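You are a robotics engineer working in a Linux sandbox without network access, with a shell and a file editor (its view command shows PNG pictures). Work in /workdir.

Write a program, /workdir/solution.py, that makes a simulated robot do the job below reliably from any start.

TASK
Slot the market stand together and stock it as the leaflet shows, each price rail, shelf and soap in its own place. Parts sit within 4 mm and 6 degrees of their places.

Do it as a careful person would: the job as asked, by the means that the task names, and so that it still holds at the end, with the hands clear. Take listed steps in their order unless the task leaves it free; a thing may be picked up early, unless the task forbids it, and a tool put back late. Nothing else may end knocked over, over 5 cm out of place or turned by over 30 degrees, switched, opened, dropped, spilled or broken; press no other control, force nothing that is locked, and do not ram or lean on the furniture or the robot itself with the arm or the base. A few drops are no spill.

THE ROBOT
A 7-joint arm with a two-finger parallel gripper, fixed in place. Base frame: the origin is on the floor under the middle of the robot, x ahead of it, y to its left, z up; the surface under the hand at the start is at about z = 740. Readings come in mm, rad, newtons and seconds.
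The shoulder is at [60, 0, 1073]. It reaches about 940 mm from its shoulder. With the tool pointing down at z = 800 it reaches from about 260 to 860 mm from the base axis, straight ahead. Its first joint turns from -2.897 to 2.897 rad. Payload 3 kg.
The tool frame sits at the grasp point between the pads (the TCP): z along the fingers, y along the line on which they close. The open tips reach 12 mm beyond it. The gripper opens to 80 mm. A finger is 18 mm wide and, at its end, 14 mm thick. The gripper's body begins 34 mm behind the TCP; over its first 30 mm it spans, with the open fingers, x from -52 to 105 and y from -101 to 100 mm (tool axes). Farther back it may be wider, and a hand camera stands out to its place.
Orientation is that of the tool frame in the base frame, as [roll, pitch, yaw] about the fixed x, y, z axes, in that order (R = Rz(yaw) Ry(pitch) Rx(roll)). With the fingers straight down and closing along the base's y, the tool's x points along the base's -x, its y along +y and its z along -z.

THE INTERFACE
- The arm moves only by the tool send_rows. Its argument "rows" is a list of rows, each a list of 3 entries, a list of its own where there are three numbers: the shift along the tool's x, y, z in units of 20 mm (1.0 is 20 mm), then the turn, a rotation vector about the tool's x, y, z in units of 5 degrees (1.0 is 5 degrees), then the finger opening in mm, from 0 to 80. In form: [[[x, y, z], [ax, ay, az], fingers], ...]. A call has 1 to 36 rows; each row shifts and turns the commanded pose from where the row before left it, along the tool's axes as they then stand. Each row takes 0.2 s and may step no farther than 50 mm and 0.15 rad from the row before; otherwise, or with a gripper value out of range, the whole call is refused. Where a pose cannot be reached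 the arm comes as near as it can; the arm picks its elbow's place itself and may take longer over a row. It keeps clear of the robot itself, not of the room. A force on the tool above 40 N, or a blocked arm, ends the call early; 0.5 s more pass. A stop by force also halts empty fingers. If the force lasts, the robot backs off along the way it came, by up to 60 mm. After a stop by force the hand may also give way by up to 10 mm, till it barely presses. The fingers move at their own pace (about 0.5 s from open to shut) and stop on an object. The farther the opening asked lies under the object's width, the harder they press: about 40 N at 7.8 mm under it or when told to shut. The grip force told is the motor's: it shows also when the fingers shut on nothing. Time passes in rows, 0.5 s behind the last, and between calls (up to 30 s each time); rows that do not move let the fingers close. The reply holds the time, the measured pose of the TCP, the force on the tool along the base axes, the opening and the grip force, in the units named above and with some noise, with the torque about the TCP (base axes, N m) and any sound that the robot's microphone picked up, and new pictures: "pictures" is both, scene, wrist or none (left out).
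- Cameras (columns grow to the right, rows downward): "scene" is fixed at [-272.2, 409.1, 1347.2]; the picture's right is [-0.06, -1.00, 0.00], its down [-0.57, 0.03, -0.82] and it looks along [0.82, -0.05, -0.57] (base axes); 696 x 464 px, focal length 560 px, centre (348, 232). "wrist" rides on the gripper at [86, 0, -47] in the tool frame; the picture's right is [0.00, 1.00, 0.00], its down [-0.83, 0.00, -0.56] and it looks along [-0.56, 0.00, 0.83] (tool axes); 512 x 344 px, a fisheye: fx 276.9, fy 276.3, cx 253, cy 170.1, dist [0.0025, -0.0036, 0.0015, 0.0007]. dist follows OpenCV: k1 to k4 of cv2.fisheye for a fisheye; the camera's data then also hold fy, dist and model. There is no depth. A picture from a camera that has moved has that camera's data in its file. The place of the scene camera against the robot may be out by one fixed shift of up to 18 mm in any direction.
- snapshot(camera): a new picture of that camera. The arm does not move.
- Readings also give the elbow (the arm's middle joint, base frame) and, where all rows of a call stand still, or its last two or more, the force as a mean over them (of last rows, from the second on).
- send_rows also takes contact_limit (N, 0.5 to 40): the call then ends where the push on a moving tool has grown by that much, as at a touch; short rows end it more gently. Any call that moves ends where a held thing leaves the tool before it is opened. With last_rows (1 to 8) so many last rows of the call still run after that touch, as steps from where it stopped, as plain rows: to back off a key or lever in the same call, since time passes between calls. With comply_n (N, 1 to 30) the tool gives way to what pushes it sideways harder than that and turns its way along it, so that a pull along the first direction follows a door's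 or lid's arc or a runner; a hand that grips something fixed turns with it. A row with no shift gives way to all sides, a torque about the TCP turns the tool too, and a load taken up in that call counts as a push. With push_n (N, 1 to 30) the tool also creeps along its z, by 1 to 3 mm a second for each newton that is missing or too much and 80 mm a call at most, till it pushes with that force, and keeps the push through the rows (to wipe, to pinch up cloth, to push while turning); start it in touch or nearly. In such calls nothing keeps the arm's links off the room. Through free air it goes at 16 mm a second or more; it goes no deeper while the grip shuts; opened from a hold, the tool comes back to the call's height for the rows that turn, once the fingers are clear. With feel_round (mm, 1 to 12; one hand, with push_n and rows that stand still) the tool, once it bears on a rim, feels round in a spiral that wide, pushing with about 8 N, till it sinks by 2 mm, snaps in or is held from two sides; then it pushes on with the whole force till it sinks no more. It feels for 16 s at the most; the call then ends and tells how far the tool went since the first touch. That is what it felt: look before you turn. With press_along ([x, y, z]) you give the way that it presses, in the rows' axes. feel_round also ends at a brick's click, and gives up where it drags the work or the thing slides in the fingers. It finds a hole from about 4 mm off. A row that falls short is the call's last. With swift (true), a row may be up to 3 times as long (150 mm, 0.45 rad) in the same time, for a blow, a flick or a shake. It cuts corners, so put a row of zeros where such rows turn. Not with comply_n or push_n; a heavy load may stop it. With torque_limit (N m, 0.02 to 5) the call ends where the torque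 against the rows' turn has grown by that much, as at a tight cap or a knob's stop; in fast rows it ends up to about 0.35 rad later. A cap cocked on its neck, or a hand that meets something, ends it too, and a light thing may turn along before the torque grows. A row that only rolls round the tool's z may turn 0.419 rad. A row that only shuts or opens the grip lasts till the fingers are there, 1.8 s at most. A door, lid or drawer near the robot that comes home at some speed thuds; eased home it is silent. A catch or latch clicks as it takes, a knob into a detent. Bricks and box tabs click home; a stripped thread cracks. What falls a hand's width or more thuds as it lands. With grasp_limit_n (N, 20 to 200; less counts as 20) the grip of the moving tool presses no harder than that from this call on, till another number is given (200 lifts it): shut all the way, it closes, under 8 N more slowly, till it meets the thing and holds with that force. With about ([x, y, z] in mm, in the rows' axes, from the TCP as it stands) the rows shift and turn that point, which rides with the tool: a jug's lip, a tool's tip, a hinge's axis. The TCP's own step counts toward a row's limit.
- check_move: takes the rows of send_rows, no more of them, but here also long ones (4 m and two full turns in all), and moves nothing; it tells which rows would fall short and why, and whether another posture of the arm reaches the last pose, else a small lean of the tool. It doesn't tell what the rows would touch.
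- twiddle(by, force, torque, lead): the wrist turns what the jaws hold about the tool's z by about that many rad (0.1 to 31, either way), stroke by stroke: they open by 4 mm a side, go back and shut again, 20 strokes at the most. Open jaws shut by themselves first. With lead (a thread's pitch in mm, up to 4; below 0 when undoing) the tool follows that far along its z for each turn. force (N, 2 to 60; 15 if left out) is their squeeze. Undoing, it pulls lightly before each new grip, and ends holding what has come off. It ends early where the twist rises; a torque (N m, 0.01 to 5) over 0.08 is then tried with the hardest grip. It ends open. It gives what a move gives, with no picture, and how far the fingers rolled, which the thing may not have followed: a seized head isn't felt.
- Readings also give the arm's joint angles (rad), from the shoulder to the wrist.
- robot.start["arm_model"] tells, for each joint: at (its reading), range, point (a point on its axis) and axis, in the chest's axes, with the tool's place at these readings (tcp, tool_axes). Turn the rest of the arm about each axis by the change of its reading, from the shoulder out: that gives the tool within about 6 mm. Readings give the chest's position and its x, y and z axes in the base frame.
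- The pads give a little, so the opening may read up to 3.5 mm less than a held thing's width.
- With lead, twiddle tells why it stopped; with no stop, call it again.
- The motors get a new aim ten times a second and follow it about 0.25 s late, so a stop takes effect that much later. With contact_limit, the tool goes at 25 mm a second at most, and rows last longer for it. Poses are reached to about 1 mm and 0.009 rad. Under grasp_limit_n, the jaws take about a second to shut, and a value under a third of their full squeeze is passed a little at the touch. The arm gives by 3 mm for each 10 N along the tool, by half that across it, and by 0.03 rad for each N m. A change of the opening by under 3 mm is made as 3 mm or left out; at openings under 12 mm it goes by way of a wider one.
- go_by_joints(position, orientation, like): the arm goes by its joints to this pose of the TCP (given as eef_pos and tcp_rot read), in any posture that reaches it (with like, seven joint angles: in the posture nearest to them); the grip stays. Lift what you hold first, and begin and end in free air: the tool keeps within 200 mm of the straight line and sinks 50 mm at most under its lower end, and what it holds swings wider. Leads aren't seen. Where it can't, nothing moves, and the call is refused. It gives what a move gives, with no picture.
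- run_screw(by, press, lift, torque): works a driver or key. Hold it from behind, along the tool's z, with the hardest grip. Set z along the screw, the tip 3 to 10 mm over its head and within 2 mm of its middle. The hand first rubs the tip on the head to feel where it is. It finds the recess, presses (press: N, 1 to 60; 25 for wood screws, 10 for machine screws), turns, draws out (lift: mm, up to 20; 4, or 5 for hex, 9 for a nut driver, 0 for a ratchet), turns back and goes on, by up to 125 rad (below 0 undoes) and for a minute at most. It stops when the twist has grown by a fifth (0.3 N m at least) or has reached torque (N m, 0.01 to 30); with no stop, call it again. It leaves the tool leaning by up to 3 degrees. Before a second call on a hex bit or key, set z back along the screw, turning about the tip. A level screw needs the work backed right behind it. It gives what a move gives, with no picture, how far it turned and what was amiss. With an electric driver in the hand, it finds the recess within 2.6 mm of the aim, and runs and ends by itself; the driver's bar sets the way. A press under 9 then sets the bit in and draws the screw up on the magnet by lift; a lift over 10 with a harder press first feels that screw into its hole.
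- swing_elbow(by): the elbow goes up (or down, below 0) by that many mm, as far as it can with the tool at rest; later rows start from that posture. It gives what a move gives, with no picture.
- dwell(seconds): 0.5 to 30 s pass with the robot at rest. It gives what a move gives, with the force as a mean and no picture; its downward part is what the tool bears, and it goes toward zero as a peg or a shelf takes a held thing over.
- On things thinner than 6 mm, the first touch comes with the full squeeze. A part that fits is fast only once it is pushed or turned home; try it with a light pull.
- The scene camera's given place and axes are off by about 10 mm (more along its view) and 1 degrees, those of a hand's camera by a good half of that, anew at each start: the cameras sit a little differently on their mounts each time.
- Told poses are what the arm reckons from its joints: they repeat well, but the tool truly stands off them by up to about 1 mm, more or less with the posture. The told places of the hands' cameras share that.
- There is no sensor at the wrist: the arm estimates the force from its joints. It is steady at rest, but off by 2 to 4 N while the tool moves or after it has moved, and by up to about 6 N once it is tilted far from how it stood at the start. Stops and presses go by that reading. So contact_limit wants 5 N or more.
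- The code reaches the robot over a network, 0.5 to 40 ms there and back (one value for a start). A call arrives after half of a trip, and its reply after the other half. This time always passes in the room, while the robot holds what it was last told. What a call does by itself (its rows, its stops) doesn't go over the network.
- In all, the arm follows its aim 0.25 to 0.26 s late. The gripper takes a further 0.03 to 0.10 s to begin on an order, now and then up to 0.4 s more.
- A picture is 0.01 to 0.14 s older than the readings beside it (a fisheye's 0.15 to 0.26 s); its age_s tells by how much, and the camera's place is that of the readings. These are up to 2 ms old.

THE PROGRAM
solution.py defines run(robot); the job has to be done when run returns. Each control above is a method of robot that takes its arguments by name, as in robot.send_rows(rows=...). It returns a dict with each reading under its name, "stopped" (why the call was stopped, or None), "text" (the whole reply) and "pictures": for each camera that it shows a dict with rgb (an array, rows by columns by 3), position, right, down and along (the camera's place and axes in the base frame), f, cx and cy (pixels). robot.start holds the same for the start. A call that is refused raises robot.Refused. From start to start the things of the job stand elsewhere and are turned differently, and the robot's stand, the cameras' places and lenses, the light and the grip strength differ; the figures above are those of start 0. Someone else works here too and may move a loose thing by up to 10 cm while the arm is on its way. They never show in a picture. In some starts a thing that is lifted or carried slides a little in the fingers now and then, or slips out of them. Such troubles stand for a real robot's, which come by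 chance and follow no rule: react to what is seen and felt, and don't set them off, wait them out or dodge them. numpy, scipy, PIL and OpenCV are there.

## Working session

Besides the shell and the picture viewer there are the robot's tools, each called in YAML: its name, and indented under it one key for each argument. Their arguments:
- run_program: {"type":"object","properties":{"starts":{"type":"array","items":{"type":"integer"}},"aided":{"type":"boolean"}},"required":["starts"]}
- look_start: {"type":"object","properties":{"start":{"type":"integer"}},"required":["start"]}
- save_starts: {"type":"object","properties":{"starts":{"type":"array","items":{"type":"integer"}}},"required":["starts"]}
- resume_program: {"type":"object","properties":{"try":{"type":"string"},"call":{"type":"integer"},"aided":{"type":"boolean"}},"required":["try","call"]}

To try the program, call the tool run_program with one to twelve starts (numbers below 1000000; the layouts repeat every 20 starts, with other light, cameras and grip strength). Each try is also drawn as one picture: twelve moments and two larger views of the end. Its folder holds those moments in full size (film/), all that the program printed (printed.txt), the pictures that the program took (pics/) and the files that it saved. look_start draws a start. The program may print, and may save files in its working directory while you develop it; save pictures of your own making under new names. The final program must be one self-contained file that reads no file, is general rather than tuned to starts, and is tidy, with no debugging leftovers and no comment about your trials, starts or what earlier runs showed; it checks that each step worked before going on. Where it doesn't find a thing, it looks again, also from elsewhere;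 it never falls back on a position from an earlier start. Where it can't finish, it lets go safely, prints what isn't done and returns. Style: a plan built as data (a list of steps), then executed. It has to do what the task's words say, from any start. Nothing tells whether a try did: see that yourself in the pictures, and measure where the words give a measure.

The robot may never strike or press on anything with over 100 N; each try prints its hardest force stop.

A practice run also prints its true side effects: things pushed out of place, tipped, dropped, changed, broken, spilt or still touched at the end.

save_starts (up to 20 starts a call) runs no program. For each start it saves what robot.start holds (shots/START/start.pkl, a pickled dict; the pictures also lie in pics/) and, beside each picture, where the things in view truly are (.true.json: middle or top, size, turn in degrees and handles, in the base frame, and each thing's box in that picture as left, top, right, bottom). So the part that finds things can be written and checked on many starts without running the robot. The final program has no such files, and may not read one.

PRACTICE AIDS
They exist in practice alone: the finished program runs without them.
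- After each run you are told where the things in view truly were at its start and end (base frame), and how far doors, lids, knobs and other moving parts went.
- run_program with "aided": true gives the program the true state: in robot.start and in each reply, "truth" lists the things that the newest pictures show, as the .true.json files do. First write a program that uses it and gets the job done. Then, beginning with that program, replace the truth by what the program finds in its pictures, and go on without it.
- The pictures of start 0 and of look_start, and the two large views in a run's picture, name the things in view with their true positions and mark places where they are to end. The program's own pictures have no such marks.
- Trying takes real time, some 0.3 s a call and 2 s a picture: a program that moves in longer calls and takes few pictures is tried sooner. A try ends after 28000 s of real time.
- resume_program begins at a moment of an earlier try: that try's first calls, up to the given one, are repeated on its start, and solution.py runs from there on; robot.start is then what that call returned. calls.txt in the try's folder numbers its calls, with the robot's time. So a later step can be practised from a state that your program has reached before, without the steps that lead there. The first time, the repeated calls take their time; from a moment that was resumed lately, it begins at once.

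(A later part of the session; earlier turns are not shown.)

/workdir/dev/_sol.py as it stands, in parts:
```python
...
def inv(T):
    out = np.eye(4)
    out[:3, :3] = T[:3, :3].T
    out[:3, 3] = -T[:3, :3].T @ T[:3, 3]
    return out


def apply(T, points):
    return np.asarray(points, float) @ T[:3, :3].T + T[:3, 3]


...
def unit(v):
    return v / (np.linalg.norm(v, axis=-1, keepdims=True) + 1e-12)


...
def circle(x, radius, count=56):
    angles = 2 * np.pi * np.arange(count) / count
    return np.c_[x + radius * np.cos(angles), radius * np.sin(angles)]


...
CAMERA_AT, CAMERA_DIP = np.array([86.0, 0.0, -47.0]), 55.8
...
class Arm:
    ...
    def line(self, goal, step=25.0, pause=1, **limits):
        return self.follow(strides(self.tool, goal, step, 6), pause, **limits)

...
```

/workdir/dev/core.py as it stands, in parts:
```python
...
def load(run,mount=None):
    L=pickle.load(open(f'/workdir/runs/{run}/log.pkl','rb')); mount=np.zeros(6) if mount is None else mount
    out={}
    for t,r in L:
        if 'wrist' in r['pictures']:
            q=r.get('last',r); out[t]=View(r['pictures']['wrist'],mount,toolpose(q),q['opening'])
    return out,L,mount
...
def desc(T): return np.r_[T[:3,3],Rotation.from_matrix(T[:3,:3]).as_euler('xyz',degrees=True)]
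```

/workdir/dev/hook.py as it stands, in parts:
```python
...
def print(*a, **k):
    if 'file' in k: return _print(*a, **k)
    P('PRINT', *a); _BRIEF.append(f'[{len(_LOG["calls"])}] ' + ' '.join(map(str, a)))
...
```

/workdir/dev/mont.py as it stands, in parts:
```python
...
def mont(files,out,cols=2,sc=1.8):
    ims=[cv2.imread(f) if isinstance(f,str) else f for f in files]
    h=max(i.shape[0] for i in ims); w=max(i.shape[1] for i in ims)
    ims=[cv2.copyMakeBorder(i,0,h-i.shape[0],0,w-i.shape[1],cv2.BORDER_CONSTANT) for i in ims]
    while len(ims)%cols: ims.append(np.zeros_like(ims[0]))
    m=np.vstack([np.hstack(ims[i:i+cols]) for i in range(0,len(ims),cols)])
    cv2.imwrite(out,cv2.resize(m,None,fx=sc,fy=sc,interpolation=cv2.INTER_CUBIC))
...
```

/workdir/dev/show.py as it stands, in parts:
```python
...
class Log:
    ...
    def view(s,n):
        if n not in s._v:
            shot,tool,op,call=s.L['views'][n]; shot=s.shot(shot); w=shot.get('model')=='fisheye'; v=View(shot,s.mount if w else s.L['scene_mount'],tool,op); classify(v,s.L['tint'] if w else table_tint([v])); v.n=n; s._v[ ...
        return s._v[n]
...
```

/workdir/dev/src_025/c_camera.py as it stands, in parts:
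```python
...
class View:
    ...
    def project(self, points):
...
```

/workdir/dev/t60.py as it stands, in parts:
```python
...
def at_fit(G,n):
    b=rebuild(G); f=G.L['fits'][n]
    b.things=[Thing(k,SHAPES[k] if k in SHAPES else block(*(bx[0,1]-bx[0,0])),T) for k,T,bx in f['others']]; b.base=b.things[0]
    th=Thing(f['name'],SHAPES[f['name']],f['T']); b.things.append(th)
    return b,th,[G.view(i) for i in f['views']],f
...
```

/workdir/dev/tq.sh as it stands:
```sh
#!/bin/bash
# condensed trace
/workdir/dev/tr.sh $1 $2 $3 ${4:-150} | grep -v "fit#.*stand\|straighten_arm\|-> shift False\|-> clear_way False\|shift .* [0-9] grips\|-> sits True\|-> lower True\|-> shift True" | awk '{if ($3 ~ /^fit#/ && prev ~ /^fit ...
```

View /workdir/v/show.png

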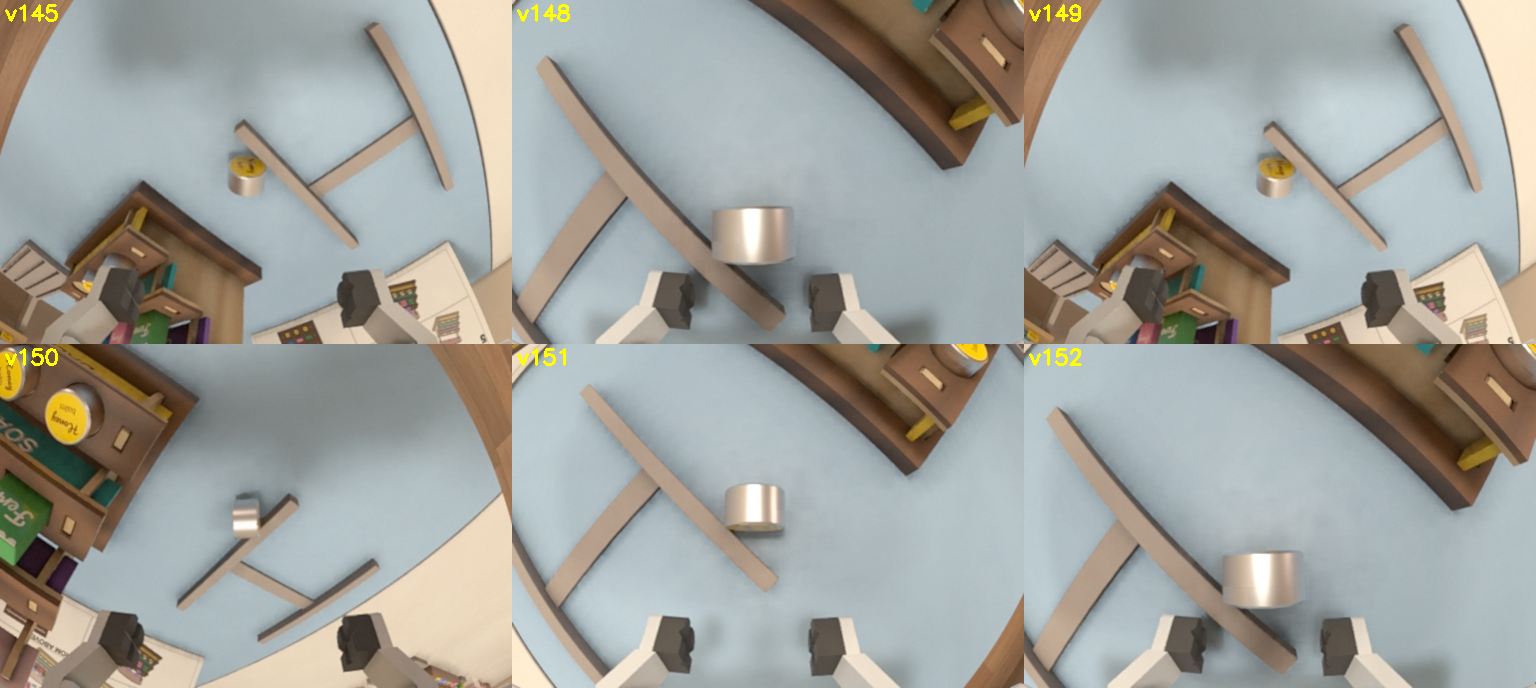

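```bash
cd /workdir && cat src/f_bench.py; cd dev; ./tq.sh 025_start96 800 900 200 | head -50
```

```text
# ---------------------------------------------------------------- the table and what stands on it

TABLE = 740.0
REST_HEIGHT = {"panel": RACK_FLOOR, "rail": RACK_FLOOR, "sign": RACK_FLOOR, "shelf": 14.0, "leaflet": 45.0}
LEAST_SCORE = {"base": 1.0, "shelf": 0.7, "rail": 0.55, "sign": 0.55}
KIT = ["panel pair", "sign", *(f"{ware} rail" for ware in POCKETS), "candle shelf", "soap shelf", "tin shelf",
       *(f"{colour} soap" for colour in SOAPS), *["candle"] * 2, *["tin"] * 3]
RESTING = spread_of(4, 4, 0.3, 0.1, 0.1, 4)
LEANING = spread_of(4, 4, 3, 3, 3, 4)
ASTRAY = spread_of(14, 14, 0, 0, 0, 4)
GOODS_TOP = 46.0
RACKS = {"pair": block(90, 200, 20), "rail": block(240, 30, 12), "sign": block(240, 30, 12),
         "shelf": block(124, 80, 13)}


class Bench:
    """What is known of the table, and the looks and moves that rest on that."""

    def __init__(self, robot):
        self.robot, self.arm = robot, Arm(robot)
        self.mount, self.scene_mount, self.table = np.zeros(6), np.zeros(6), TABLE
        self.tint = self.outline = self.base = self.panel_rack = None
        self.things, self.missing = [], list(KIT)
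        self.slots = []                               # emptied ones of the racks, each with its x along it
        self.aim, self.shunned = None, []             # the tool pose now aimed at, and those that brought trouble
        self.close_views = {}                         # of the thing that has just been found again
        self.held = self.hold = self.grasp = None     # the thing in the hand, its pose in the tool frame, the grip

    def besides(self, *these):
        return [thing for thing in self.things if thing not in these and thing is not self.held]

    def on_table(self, spots, margin=-25.0):
        return (spots @ self.outline.equations[:, :2].T + self.outline.equations[:, 2]).max(-1) < -margin

    def floor_in(self, view):
        """True in the pixels that look past the table."""
        pixels = np.moveaxis(np.indices(view.rgb.shape[:2])[::-1], 0, -1)
        return ~self.on_table(view.on_level(pixels, self.table)[..., :2], 0)

    def room(self, shape, T, *but, floor=0.0):
        """The room between a shape at T and the table or anything on it."""
        return min(shape.lowest(T) - self.table - floor, clearance(shape, T, self.besides(*but)))

    def arm_room(self, tool, opening, *but, floor=0.0):
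        return min(self.room(hand_shape(round(opening)), tool, *but, floor=floor),
                   *(clearance(shape, T, self.besides(*but)) for shape, T in arm_links(tool)))

    def hand_room(self, tool, floor=0.0):
        """The room round the arm and what it holds, with the tool at that pose."""
        room = self.arm_room(tool, self.arm.reading["opening"], floor=floor)
        return min(room, self.room(self.held.shape, tool @ self.hold, floor=floor)) if self.held else room

    def clear_height(self, polar, need, floor):
        """The least height, from that of a polar pose up, at which the hand has the room that it needs."""
        for z in polar[2] + np.arange(0, 330, 10):
            if self.hand_room(from_polar(*within_reach(np.r_[polar[:2], z, polar[3:]])), floor) >= need:
                break
        return z

    def travel(self, goal):
        """Go to a tool pose round the robot, as low as keeps clear of everything, also of moved goods."""
        a, b = to_polar(self.arm.tool), to_polar(goal)
        way = polar_steps(np.r_[a[:2], b[2], a[3:]], b)
        way[:, 2] = min(a[2], b[2]) if self.held else np.linspace(a[2], b[2], len(way))
        ramp, floor = 6 * np.arange(len(way)) - 1, GOODS_TOP * (gap(self.arm.tool, goal) > 90)
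        needs = np.minimum(self.hand_room(self.arm.tool) + ramp, self.hand_room(goal) + ramp[::-1]).clip(max=18)
        z = np.r_[a[2], [self.clear_height(polar, need, floor) for polar, need in zip(way[1:-1], needs[1:])], b[2]]
        z = np.minimum(np.maximum.accumulate(z), np.maximum.accumulate(z[::-1])[::-1])
        way[:, 2] = maximum_filter1d(z, 3)
        corners = [a, *map(within_reach, [way[0], *way, way[-1]]), b]
        path = [from_polar(*within_reach(polar))
                for ends in zip(corners, corners[1:]) for polar in polar_steps(*ends, 33)[1:]]
        if not self.arm.follow([*path[:-1], goal, goal]):
            raise Trouble(f"the arm was {self.arm.reading['stopped']}")

    def straighten_arm(self):
        """Bring a wandered elbow back, at a place where this barely moves the hand."""
        if self.arm.twisted:
            goal = from_polar(490, to_polar(self.arm.tool)[1], TABLE + 390, 0, 0, 0)
            with suppress(Trouble):
                self.travel(goal)
            self.arm.untwist_at(goal)

    def scene(self, shot=None):
        view = View(shot or self.robot.snapshot(camera="scene")["pictures"]["scene"], self.scene_mount, self.arm.tool)
        classify(view, table_tint([view]))
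        return view

    def picture(self):
        self.arm.follow([], 2)
        shot = self.robot.snapshot(camera="wrist")["pictures"]["wrist"]
        view = View(shot, self.mount, self.arm.tool, self.arm.reading["opening"])
        if self.tint is not None:
            classify(view, self.tint)
        return view

    def open_view(self):
        if self.arm.opening < 80 and not self.held:
            self.arm.grip(80)
        return self.picture()

    def look_at(self, point, turn=0.0, dip=65.0, distance=280.0):
        """Take a picture of a point, from the robot's side or `turn` degrees round from it."""
        for flatter, farther, share in sorted(itertools.product((0, 10, -10, 20), (0, 50, 110), (1, 0.5, 0)),
                                              key=lambda c: abs(c[0]) * 4 + c[1] - 150 * c[2]):
            heading = bearing_of(point) + turn * share
            T = hand_pose((0, 0, 0), heading, CAMERA_DIP - dip + flatter)
            eye = apply(pose(*point, heading, dip - flatter), (-distance - farther, 0, 0))
            T = shifted(T, eye - apply(T, CAMERA_AT))
            if reach_margin(T) > 0 and self.hand_room(T) > 20:
                self.travel(T)
                break
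        return self.open_view()

    def look_down(self, radius, bearing):
        """A picture from high above the table."""
        self.travel(from_polar(*within_reach(np.array([radius, bearing, TABLE + 350, 0, 14, 0]))))
        return self.open_view()

    def rest(self, kind):
        family = kind.split()[-1]
        return pose(z=self.table + REST_HEIGHT.get(family, 0.0), roll=60.0 if family == "leaflet" else 0.0)

    def candidates(self, kind, views, margin=-25.0):
        corners = self.outline.points[self.outline.vertices]
        rest, low, high = self.rest(kind), corners.min(0) + margin, corners.max(0) - margin
        found = search(views, SHAPES[kind], rest, low, high, lambda spots: self.on_table(spots, margin))
        return [(score, T) for score, T in found if score > LEAST_SCORE.get(kind.split()[-1], 0.4)]

    def spot(self, kind, views):
        """The pose of a thing that is none of the known ones; else None."""
        shape, others, best = SHAPES[kind], self.besides(), (0.0, None)
        solid = [t for t in others if t.family != "rack" or kind.split()[-1] not in REST_HEIGHT]
        for score, T in self.candidates(kind, views):
            racks = self.rack_of(kind, T) if T[2, 3] > self.table + 2 else []
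            fit = fit_widely(views, shape, T, RESTING, ASTRAY * (shape.radius > 50), others + racks)
            if fit.share > 0.7 and fit.good and clearance(shape, fit.T, solid) > -2.5 and score + fit.share > best[0]:
                best = score + fit.share, fit.T
        return best[1]

    def survey(self):
        """Look the table over, calibrate the hand camera and find everything."""
        scene = self.scene(self.robot.start["pictures"]["scene"])
        spots = scene.on_level(np.argwhere(bluish(scene.smooth))[:, ::-1], TABLE) - SHOULDER
        spots = spots[np.linalg.norm(spots[:, :2], axis=1) < 850]
        bearing = np.mean(np.percentile(np.degrees(np.arctan2(spots[:, 1], spots[:, 0])), (1, 99))) if len(spots) else 0
        self.arm.line(raised(self.arm.tool, TABLE + 350 - self.arm.tool[2, 3]))
        views = []
        for turns in ((30, 0, -30), (-60, 60), (90, -90)):
            views += [self.look_down(540, bearing + turn) for turn in turns]
            self.learn_table(views)
            found = [(score * sum(fit.merit for fit in base_fits(views, T, 0) if fit.share > 0.7), T)
                     for score, T in self.candidates("base", views)]
            merit, T = max(found, key=lambda entry: entry[0], default=(0, None))
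            if merit > 80:
                break
        else:
            raise Trouble("the base is nowhere to be seen")
        views = self.calibrate_on(T, views)
        self.learn_table(views)
        self.find_kit(views)
        align(scene, self.things, self.base.middle)
        return views

    def learn_table(self, views):
        self.tint, spots = table_tint(views), []
        for view in views:
            classify(view, self.tint)
            bare = cv2.erode((view.classes["table"] > 204).astype(np.uint8), np.ones((5, 5)))
            spots.append(view.on_level(np.argwhere(bare)[::5, ::-1], self.table)[:, :2])
        spots = np.vstack(spots)
        spots = spots[np.linalg.norm(spots - SHOULDER[:2], axis=1) < 1150]
        if len(spots) < 100:
            raise Trouble("the table is nowhere to be seen")
        self.outline = ConvexHull(spots)

    def calibrate_on(self, T, views):
        """Calibrate the camera on the base, whose height is felt with the fingertips."""
        top = apply(T, (0, 0, 20))
        views = views + [self.look_at(top, *how, 300) for how in ((-75, 66), (0, 50), (85, 66), (0, 72))]
        self.arm.grip(0)
        self.travel(hand_pose(top + 45 * UP, bearing_of(top)))
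        if self.arm.feel(raised(self.arm.tool, -70), 1.5, 6.0):
            raise Trouble("the base isn't where it was seen")
        self.table = self.arm.tool[2, 3] - FINGER_TIP - 20
        self.arm.line(raised(self.arm.tool, 40))
        for stage in range(3):
            fits = base_fits(views, T, stage)
            clear = [(view, fit.T) for view, fit in zip(views, fits) if fit.share > 0.8 and fit.count > 100]
            if len(clear) < 2:
                raise Trouble("the base doesn't show clearly")
            T = calibrate(*zip(*clear), self.table, 0.2)[0]
        self.base = Thing("base", SHAPES["base"], T, np.eye(4))
        self.things.append(self.base)
        return views

    def find_kit(self, views):
        """Find the missing parts in the views, or else from elsewhere."""
        bearing = bearing_of(self.base.middle)
        for radius, turn in [(None, 0), *itertools.product((400, 720), (35, 5, -25))]:
            views = views if radius is None else [self.look_down(radius, bearing + turn)]
            for kind in list(self.missing) if views else []:
                T = self.spot(kind, views)
                if T is not None:
                    self.missing.remove(kind)
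                    self.add(kind, T)
            if not self.missing:
                break

    def rack_of(self, kind, T):
        family = kind.split()[-1]
        return [Thing("rack", RACKS[family], upright(T, self.table))] if family in RACKS else []

    def add(self, kind, T):
        """Note a thing and the rack that it rests in."""
        self.things += self.rack_of(kind, T)
        if kind == "panel pair":
            self.panel_rack = self.things[-1]
            self.things += [Thing("panel", SHAPES["panel"], T @ pose(x, 0, RACK_FLOOR))
                            for x in (-PANEL_PITCH / 2, PANEL_PITCH / 2)]
        else:
            self.things.append(Thing(kind, SHAPES[kind], toward_robot(T, 180)))

    def read_leaflet(self, views):
        """The wares from the lowest tier up, and the soaps from left to right."""
        shape, bearing = SHAPES["leaflet"], bearing_of(self.base.middle)
        leaflet = Thing("leaflet", shape, None)
        for turn in (0, 15, -15, 30, -30):
            readings = []
            for _, T in self.candidates("leaflet", views, margin=-80.0):
                fit = fit_edges(views, shape, T, spread_of(8, 4, 6, 1, 3, 3), about=T @ pose(*shape.middle[:2]))
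                readings.append((*read_plan(views, fit.T), fit.T))
            quality, wares, soaps, T = max(readings, key=lambda reading: reading[0], default=(0,) * 4)
            if quality > 0.4:
                leaflet.T = T
                self.things = [*self.besides(leaflet), leaflet]
            if quality > 0.6:
                return wares, soaps
            ahead = apply(pose(*SHOULDER[:2], self.table + 45, bearing + turn), (880, 0, 0))
            views = [self.look_at(T[:3, 3] if quality > 0.4 else ahead, turn, 48, 280 if quality > 0.4 else 400)]
        raise Trouble("the leaflet can't be read")


def base_fits(views, T, stage):
    """The base as each view alone shows it; each stage of the calibration allows less slack."""
    slack, reaches = ((1.0, (16, 12, 8, 4, 2, 2)), (0.4, (8, 4, 3, 2, 2)), (0.1, (4, 3, 2, 2)))[stage]
    return [fit_edges([view], SHAPES["base"], T, slack * spread_of(15, 15, 15, 2, 2, 3), (), reaches, slack=12.0)
            for view in views]


def read_plan(views, T):
    """The order of the tiers and of the soaps that best fits the leaflet's view from above."""
    @cache
    def shown(colour, x, tier):
        dot = apply(T, level(oblong(x, RISERS[tier] + TAB_AT, 12, 3) * PLAN_SCALE, 0))
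        hits, count = np.sum([np.sum(sample(view, colour, dot), -1) for view in views], 0)
        return hits / max(count, 1)

    def quality(wares, soaps):
        dots = {"tin": ["yellow"] * 3, "candle": ["lilac"] * 2, "soap": soaps}
        return min(np.mean([shown(colour, x, tier) for colour, x in zip(dots[ware], POCKETS[ware])])
                   for tier, ware in enumerate(wares))

    return max((quality(wares, soaps), wares, soaps)
               for wares in itertools.permutations(POCKETS) for soaps in itertools.permutations(SOAPS))


[800  sits tin [v144]
[800  attempt tin
[800  clear_way tin [690.4 235 800.7 0 0 -45 ] 4 grips
[800  take tin 39.3 grip[0 0 16 0 -45 180] [521.3 447.8 758.7 -144.4 -88.4 143.6]->[690.4 235 800.7 0 0 -135 ]
[811  fit#175 tin [v145,v146,v147] 0.72 n 228 [0.6 0.2 -0.5 4.2 -0.1 -0.6]
[814  fit#176 tin [v145,v146,v147,v148] 0.66 n 247 [-0.2 0.3 0.6 -0.8 -0.4 0.9]
[816  feel TOUCH end-goal [-7.8 0.7 10.3] F [0.4, 0.2, 0.7]
[816  PRINT tin: the fingers met something on their way to the tin
[816  recover
[817  attempt tin
[817  clear_way tin [690.4 235 800.7 0 0 -45 ] 4 grips
[817  take tin 44.7 grip[0 0 16 0 -45 0] [520.8 448.2 758.1 10 87.9 -170.5]->[690.4 235 800.7 0 0 45 ]
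[832  fit#177 tin [v149,v150,v151] 0.74 n 222 [0.3 0.2 0.6 -1 0 -1.7]
[835  fit#178 tin [v149,v150,v151,v152] 0.72 n 252 [0.2 -0.3 0.4 1 0.2 1.1]
[837  feel TOUCH end-goal [-6.5 1.1 9.2] F [-1.0, -0.6, 5.6]
[837  PRINT tin: the fingers met something on their way to the tin
[837  recover
[838  attempt tin
[838  clear_way tin [690.4 235 800.7 0 0 -45 ] 4 grips
[838  take tin 50.0 grip[0 0 16 0 -45 0] [520.8 447.6 759 5.2 87.8 -175.9]->[690.4 235 800.7 0 0 45 ]
[853  fit#179 tin [v153,v154,v155] 0.70 n 210 [-0.2 0.5 -0.6 -1.3 0.4 -1.5]
[856  fit#180 tin [v153,v154,v155,v156] 0.70 n 244 [0 -0.3 0.6 0.8 0.3 0.6]
[858  feel TOUCH end-goal [-6.4 1.1 9 ] F [-1.1, -0.1, 2.6]
[858  PRINT tin: the fingers met something on their way to the tin
[858  recover
[859  attempt tin
[859  clear_way tin [690.4 235 800.7 0 0 -45 ] 4 grips
[859  take tin 54.0 grip[0 0 16 0 -45 180] [521 447.7 758.9 9.9 -87.3 -11.9]->[690.4 235 800.7 0 0 -135 ]
[874  fit#181 tin [v157,v158,v159] 0.65 n 193 [0.2 -0.2 -0.4 0.9 0 -0.6]
[877  fit#182 tin [v157,v158,v159,v160] 0.65 n 227 [-0.4 0.2 0.2 -0.6 -0.2 0.6]
[879  feel TOUCH end-goal [-5.9 1 9.1] F [-1.3, 0.1, 3.6]
[879  PRINT tin: the fingers met something on their way to the tin
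[879  recover
[880  attempt tin
[880  clear_way tin [690.4 235 800.7 0 0 -45 ] 4 grips
[880  take tin 56.7 grip[0 0 20 0 -45 0] [521 447.5 758.6 -11.7 86.9 166.3]->[690.4 235 800.7 0 0 60 ]
[895  fit#183 tin [v161,v162,v163] 0.69 n 206 [-0.3 0.1 0.8 0.6 0.1 -0.3]
[898  fit#184 tin [v161,v162,v163,v164] 0.68 n 240 [0.3 0 -0.5 0.1 0.3 0.6]
[900  feel TOUCH end-goal [-6.6 0.7 8.4] F [-1.5, 0.0, 4.0]
[900  PRINT tin: the fingers met something on their way to the tin
[900  recover
```

```bash
cd /workdir && python - <<'E'
import json,glob
for f in sorted(glob.glob('shots/*/pics/*scene*.true.json'))[:3]+sorted(glob.glob('shots/*/*scene*.true.json'))[:3]:
    d=json.load(open(f)); print(f)
    L=d if isinstance(d,list) else d.get('things',d)
    for t in L:
        if any(k in str(t.get('name','')) for k in('rack','shelf','bar','rest')): print('  ',{k:v for k,v in t.items() if k!='box'})
E
cd dev; cat > t71.py <<'E'
from t60 import *
G=Log('025_start96'); b,th,views,f=at_fit(G,176)
racks=[t for t in b.things if t.kind=='rack']
for t in racks: print(desc(t.T).round(1),t.shape.high)
ims=[]
for n in (145,150,151,148):
    v=G.view(n); im=np.ascontiguousarray(v.rgb[:,:,::-1]).copy()
    im=cv2.resize(im,None,fx=2,fy=2)
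    for t in racks:
        lo,hi=t.shape.low,t.shape.high
        c=np.array([(lo[0],lo[1]),(hi[0],lo[1]),(hi[0],hi[1]),(lo[0],hi[1]),(lo[0],lo[1])])
        P=np.vstack([np.linspace(a,b_,30) for a,b_ in zip(c,c[1:])]); P=apply(t.T,np.c_[P,np.full(len(P),14)])
        u=v.project(P); u=u[0] if isinstance(u,tuple) else u
        for p in u:
            if np.all(np.isfinite(p)): cv2.circle(im,(int(p[0]*2),int(p[1]*2)),1,(0,0,255),-1)
    ims.append(im)
mont(ims,'/workdir/v/show.png',2,1)
E
python t71.py; grep -n "def project" -A14 ../src/c_camera.py
```

```text
shots/0/pics/000_scene.true.json
   {'name': 'tin shelf', 'centre': [412.0, 606.0, 758.0], 'size': [230.0, 50.0, 9.0], 'yaw': -40.0, 'tilt': 0, 'foot_top_z': [754.0, 763.0]}
   {'name': 'soap shelf', 'centre': [463.0, 668.0, 758.0], 'size': [230.0, 50.0, 9.0], 'yaw': -40.0, 'tilt': 0, 'foot_top_z': [754.0, 763.0]}
   {'name': 'candle shelf', 'centre': [361.0, 545.0, 758.0], 'size': [230.0, 50.0, 9.0], 'yaw': -40.0, 'tilt': 0, 'foot_top_z': [754.0, 763.0]}
shots/1/pics/000_scene.true.json
   {'name': 'tin shelf', 'centre': [321.0, 562.0, 758.0], 'size': [230.0, 50.0, 9.0], 'yaw': -39.0, 'tilt': 0, 'foot_top_z': [754.0, 763.0]}
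   {'name': 'soap shelf', 'centre': [371.0, 624.0, 758.0], 'size': [230.0, 50.0, 9.0], 'yaw': -39.0, 'tilt': 0, 'foot_top_z': [754.0, 763.0]}
   {'name': 'candle shelf', 'centre': [271.0, 500.0, 758.0], 'size': [230.0, 50.0, 9.0], 'yaw': -39.0, 'tilt': 0, 'foot_top_z': [754.0, 763.0]}
shots/10/pics/000_scene.true.json
   {'name': 'tin shelf', 'centre': [790.0, 279.0, 758.0], 'size': [230.0, 50.0, 9.0], 'yaw': -96.0, 'tilt': 0, 'foot_top_z': [754.0, 763.0]}
   {'name': 'soap shelf', 'centre': [869.0, 270.0, 758.0], 'size': [230.0, 50.0, 9.0], 'yaw': -96.0, 'tilt': 0, 'foot_top_z': [754.0, 763.0]}
   {'name': 'candle shelf', 'centre': [710.0, 287.0, 758.0], 'size': [230.0, 50.0, 9.0], 'yaw': -96.0, 'tilt': 0, 'foot_top_z': [754.0, 763.0]}
[899.3 222.3 740.3   0.    0.  -49.3] [ 45. 100.  20.]
[847.2  60.9 740.3   0.    0.  -52.5] [120.  15.  12.]
[794.3  21.3 740.3   0.    0.  -52.5] [120.  15.  12.]
[820.8  41.1 740.3   0.    0.  -52.5] [120.  15.  12.]
[768.7   0.8 740.3   0.    0.  -52.6] [120.  15.  12.]
[434.8 506.8 740.3   0.    0.  135.7] [62. 40. 13.]
[546.3 621.5 740.3   0.    0.  135.7] [62. 40. 13.]
[490.7 564.2 740.3   0.    0.  -44.3] [62. 40. 13.]
33:    def project(self, points):
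34-        local = apply(inv(self.T), points)
35-        if self.dist is None:
36-            return local[..., :2] / np.maximum(local[..., 2:], 1e-3) * self.focal + self.centre
37-        r = np.hypot(local[..., 0], local[..., 1]) + 1e-9
38-        angle = np.arctan2(r, local[..., 2])
39-        bent = angle * np.polyval([*self.dist[::-1], 1.0], angle ** 2)
40-        return local[..., :2] * (bent / r)[..., None] * self.focal + self.centre
41-
42-    def rays(self, pixels):
43-        flat = (np.asarray(pixels, float) - self.centre) / self.focal
44-        if self.dist is not None:
45-            bent = np.linalg.norm(flat, axis=-1, keepdims=True) + 1e-9
46-            angle = bent / np.polyval([*self.dist[::-1], 1.0], bent ** 2)
47-            flat = flat / bent * np.tan(angle)
```

View /workdir/v/show.png

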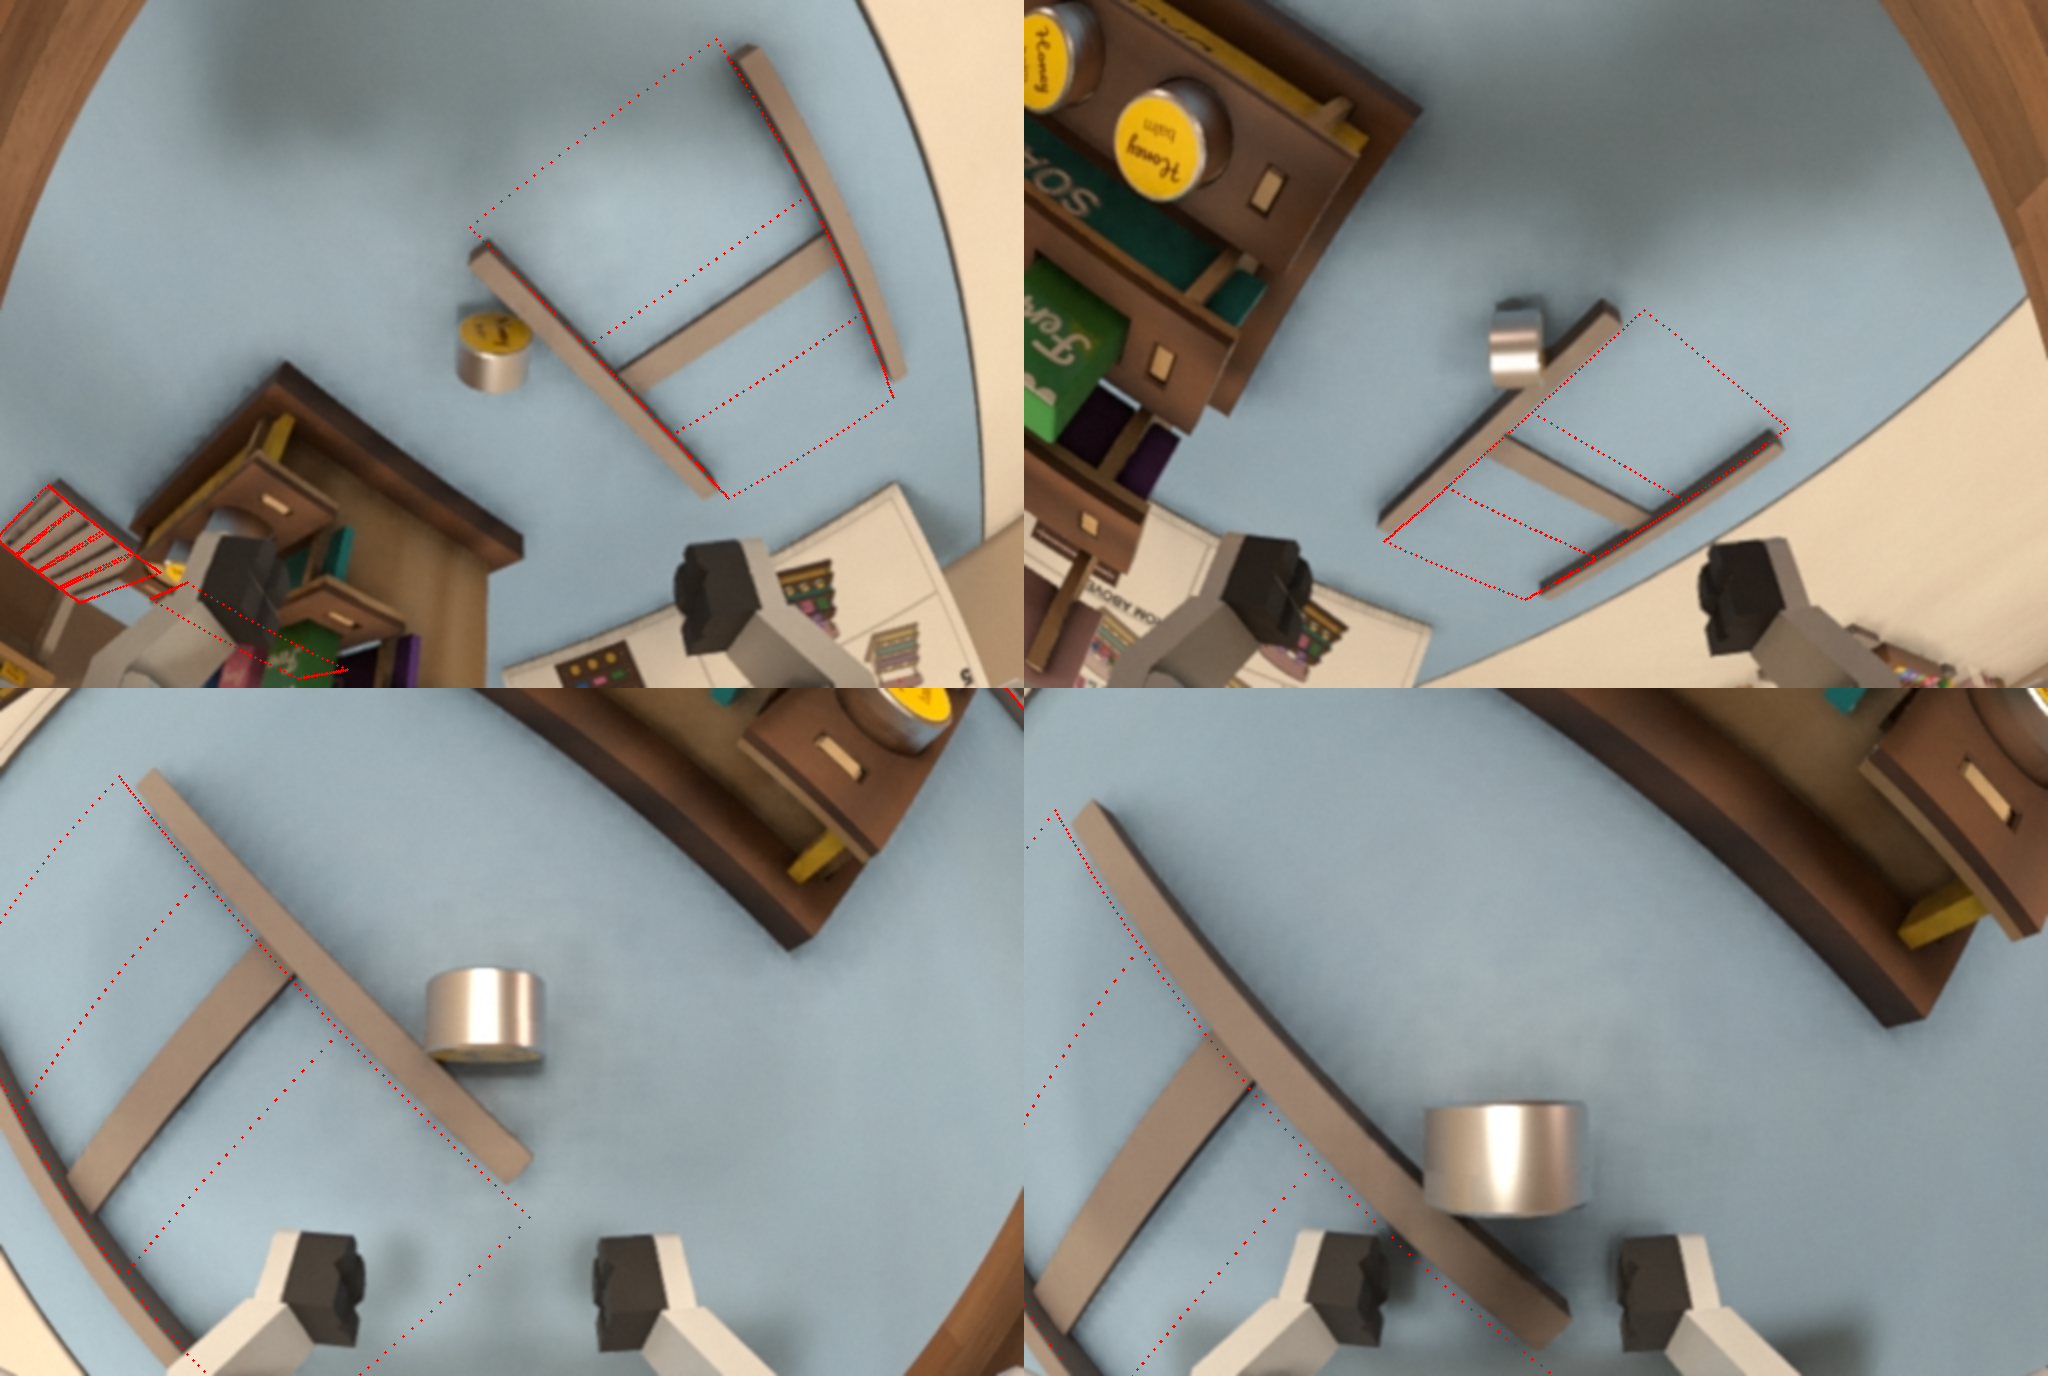

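```bash
cd /workdir/dev; cat > t72.py <<'E'
from t60 import *
def rect(v,T,z,w=170,h=140,s=2):
    g=np.mgrid[-h:h:1/s,-w:w:1/s]; P=apply(T,np.stack([g[1],-g[0],np.full_like(g[0],z)],-1)); u=v.project(P).astype(np.float32)
    im=cv2.remap(np.ascontiguousarray(v.rgb[:,:,::-1]),u[...,0],u[...,1],cv2.INTER_CUBIC)
    for x in range(-w//10*10,w,10): cv2.line(im,((x+w)*s,h*s-(6 if x%50==0 else 2)),((x+w)*s,h*s+(6 if x%50==0 else 2)),(0,255,255),1)
    for y in range(-h//10*10,h,10): cv2.line(im,(w*s-(6 if y%50==0 else 2),(y+h)*s),(w*s+(6 if y%50==0 else 2),(y+h)*s),(0,255,255),1)
    return im
def draw(im,T,things,w=170,h=140,s=2):
    for t in things:
        for lo,hi in t.shape.boxes:
            c=apply(inv(T)@t.T,np.array([(lo[0],lo[1],0),(hi[0],lo[1],0),(hi[0],hi[1],0),(lo[0],hi[1],0)]))
            cv2.polylines(im,[np.c_[(c[:,0]+w)*s,(h-c[:,1])*s].round().astype(np.int32)],True,(0,0,255),1)
    return im
def best(G,T,lo):
    out=[]
    for n in range(lo,len(G.L['views'])):
        shot,tool,op,call=G.L['views'][n]
        if shot.get('model')!='fisheye' and 'at' in shot and G.shot(shot).get('model')!='fisheye': continue
        cam=apply(tool,CAMERA_AT); ax=tool[:3,:3]@np.array([-.56,0,.83]); d=T[:3,3]-cam
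        out.append((unit(d)@ax+ -unit(d)[2]*.5-np.linalg.norm(d)/3000,n))
    return [n for _,n in sorted(out)[::-1]]
if __name__=='__main__':
    G=Log('025_start96'); b,th,views,f=at_fit(G,176); racks=[t for t in b.things if t.kind=='rack']
    ims=[]
    T=racks[-1].T
    for n,z in((145,14),(150,14),(145,5)): ims.append(draw(rect(G.view(n),T,z),T,racks))
    T=racks[3].T
    for n in best(G,T,30)[:1]: ims.append(draw(rect(G.view(n),T,12),T,racks)); print(n)
    T=racks[0].T
    for n in best(G,T,20)[:2]: ims.append(draw(rect(G.view(n),T,20),T,racks)); print(n)
    mont(ims,'/workdir/v/show.png',3,1)
E
python t72.py; grep -n "^class Shape" -A48 ../src/b_shapes.py; grep -n "^def block" -A6 ../src/b_shapes.py; grep -n "^def clearance" -A32 ../src/*.py
```

```text
33
27
26
19:class Shape:
20-    """Boxes that fill a thing, points on its edges and coloured points on its faces.
21-
22-    An edge row holds the point, the edge's direction, the normals of the two faces that
23-    meet there and a vector across each of these faces.
24-    """
25-    boxes: np.ndarray
26-    edges: np.ndarray
27-    paint: list = field(default_factory=list)
28-    round: bool = False
29-    colour: str = None                # beside every edge, if there is one such
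30-    variants: tuple = ()              # shapes with other edges, where the light decides which ones show
31-    under: "Shape" = None             # what shows from below or when it lies on its rim, if that is something else
32-    marks: np.ndarray = None          # rows of a point that marks its top end, and plain points beside that
33-
34-    def __post_init__(self):
35-        self.boxes = np.array(self.boxes, float).reshape(-1, 2, 3)
36-        self.low, self.high = self.boxes[:, 0].min(0), self.boxes[:, 1].max(0)
37-        self.middle = (self.low + self.high) / 2
38-        self.radius = float(np.linalg.norm(self.high - self.middle))
39-
40-    @cached_property
41-    def skin(self):
42-        points = np.vstack([box_skin(*box, max(5.0, self.radius / 30)) for box in self.boxes])
43-        if self.round:
44-            points[:, :2] = unit(points[:, :2]) * abs(points[:, :2]).max(1, keepdims=True)
45-        return np.vstack([points, self.boxes.mean(1)])
46-
47-    def shown_in(self, view, T):
48-        lying = self.round and abs(T[2, 2]) < 0.5
49-        return self.under if self.under and (lying or apply(inv(T), view.T[:3, 3])[2] < 0) else self
50-
51-    def distance(self, points):
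52-        """How near the nearest of the points comes; below zero if it is inside."""
53-        near = np.ascontiguousarray(points.T)
54-        near = near[:, (abs(near - self.middle[:, None]) < (self.high - self.middle + FAR)[:, None]).all(0)]
55-        if self.round:
56-            near = np.array([np.hypot(*near[:2]), 0 * near[0], near[2]])
57-        low, high = self.boxes.transpose(1, 2, 0)[..., None]
58-        out = np.array([np.maximum(a - p, p - b) for p, a, b in zip(near, low, high)])
59-        deepest = out.max(0).min(initial=FAR)
60-        return float(deepest if deepest <= 0 else np.sqrt((np.maximum(out, 0) ** 2).sum(0).min(initial=FAR ** 2)))
61-
62-    def lowest(self, T):
63-        """The height of its lowest point at the pose T."""
64-        halves = np.diff(self.boxes, axis=1)[:, 0] / 2
65-        drops = halves @ abs(T[2, :3])
66-        if self.round:
67-            drops = halves[:, 0] * np.linalg.norm(T[2, :2]) + halves[:, 2] * abs(T[2, 2])
271:def block(width, depth, height):
272-    return Shape([(-width / 2, -depth / 2, 0), (width / 2, depth / 2, height)],
273-                 prism(oblong(0, 0, width, depth), 2, 0, height))
274-
275-
276-def edges_at(edges, T):
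277-    return edges @ T[:3, :3].T + np.outer(np.eye(6)[0], T[:3, 3])
../src/b_shapes.py:345:def clearance(shape, T, things):
../src/b_shapes.py-346-    """The room between a shape at T and the things."""
../src/b_shapes.py-347-    middle, back = apply(T, shape.middle), inv(T)
../src/b_shapes.py-348-    points = [apply(back @ thing.T, thing.shape.skin) for thing in things
../src/b_shapes.py-349-              if np.linalg.norm(thing.middle - middle) < thing.shape.radius + shape.radius + FAR]
../src/b_shapes.py-350-    return shape.distance(np.vstack(points)) if points else FAR
../src/b_shapes.py-351-
../src/b_shapes.py-352-
../src/b_shapes.py-353-def overlap(shape, T, things):
../src/b_shapes.py-354-    """The share of a shape's core at T that lies within the things."""
../src/b_shapes.py-355-    core, inside = apply(T, (shape.skin + shape.middle) / 2), False
../src/b_shapes.py-356-    for thing in things:
../src/b_shapes.py-357-        points = apply(inv(thing.T), core)[:, None]
../src/b_shapes.py-358-        inside |= ((points > thing.shape.boxes[:, 0]) & (points < thing.shape.boxes[:, 1])).all(-1).any(-1)
../src/b_shapes.py-359-    return float(np.mean(inside))
../src/b_shapes.py-360-
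../src/b_shapes.py-361-
```

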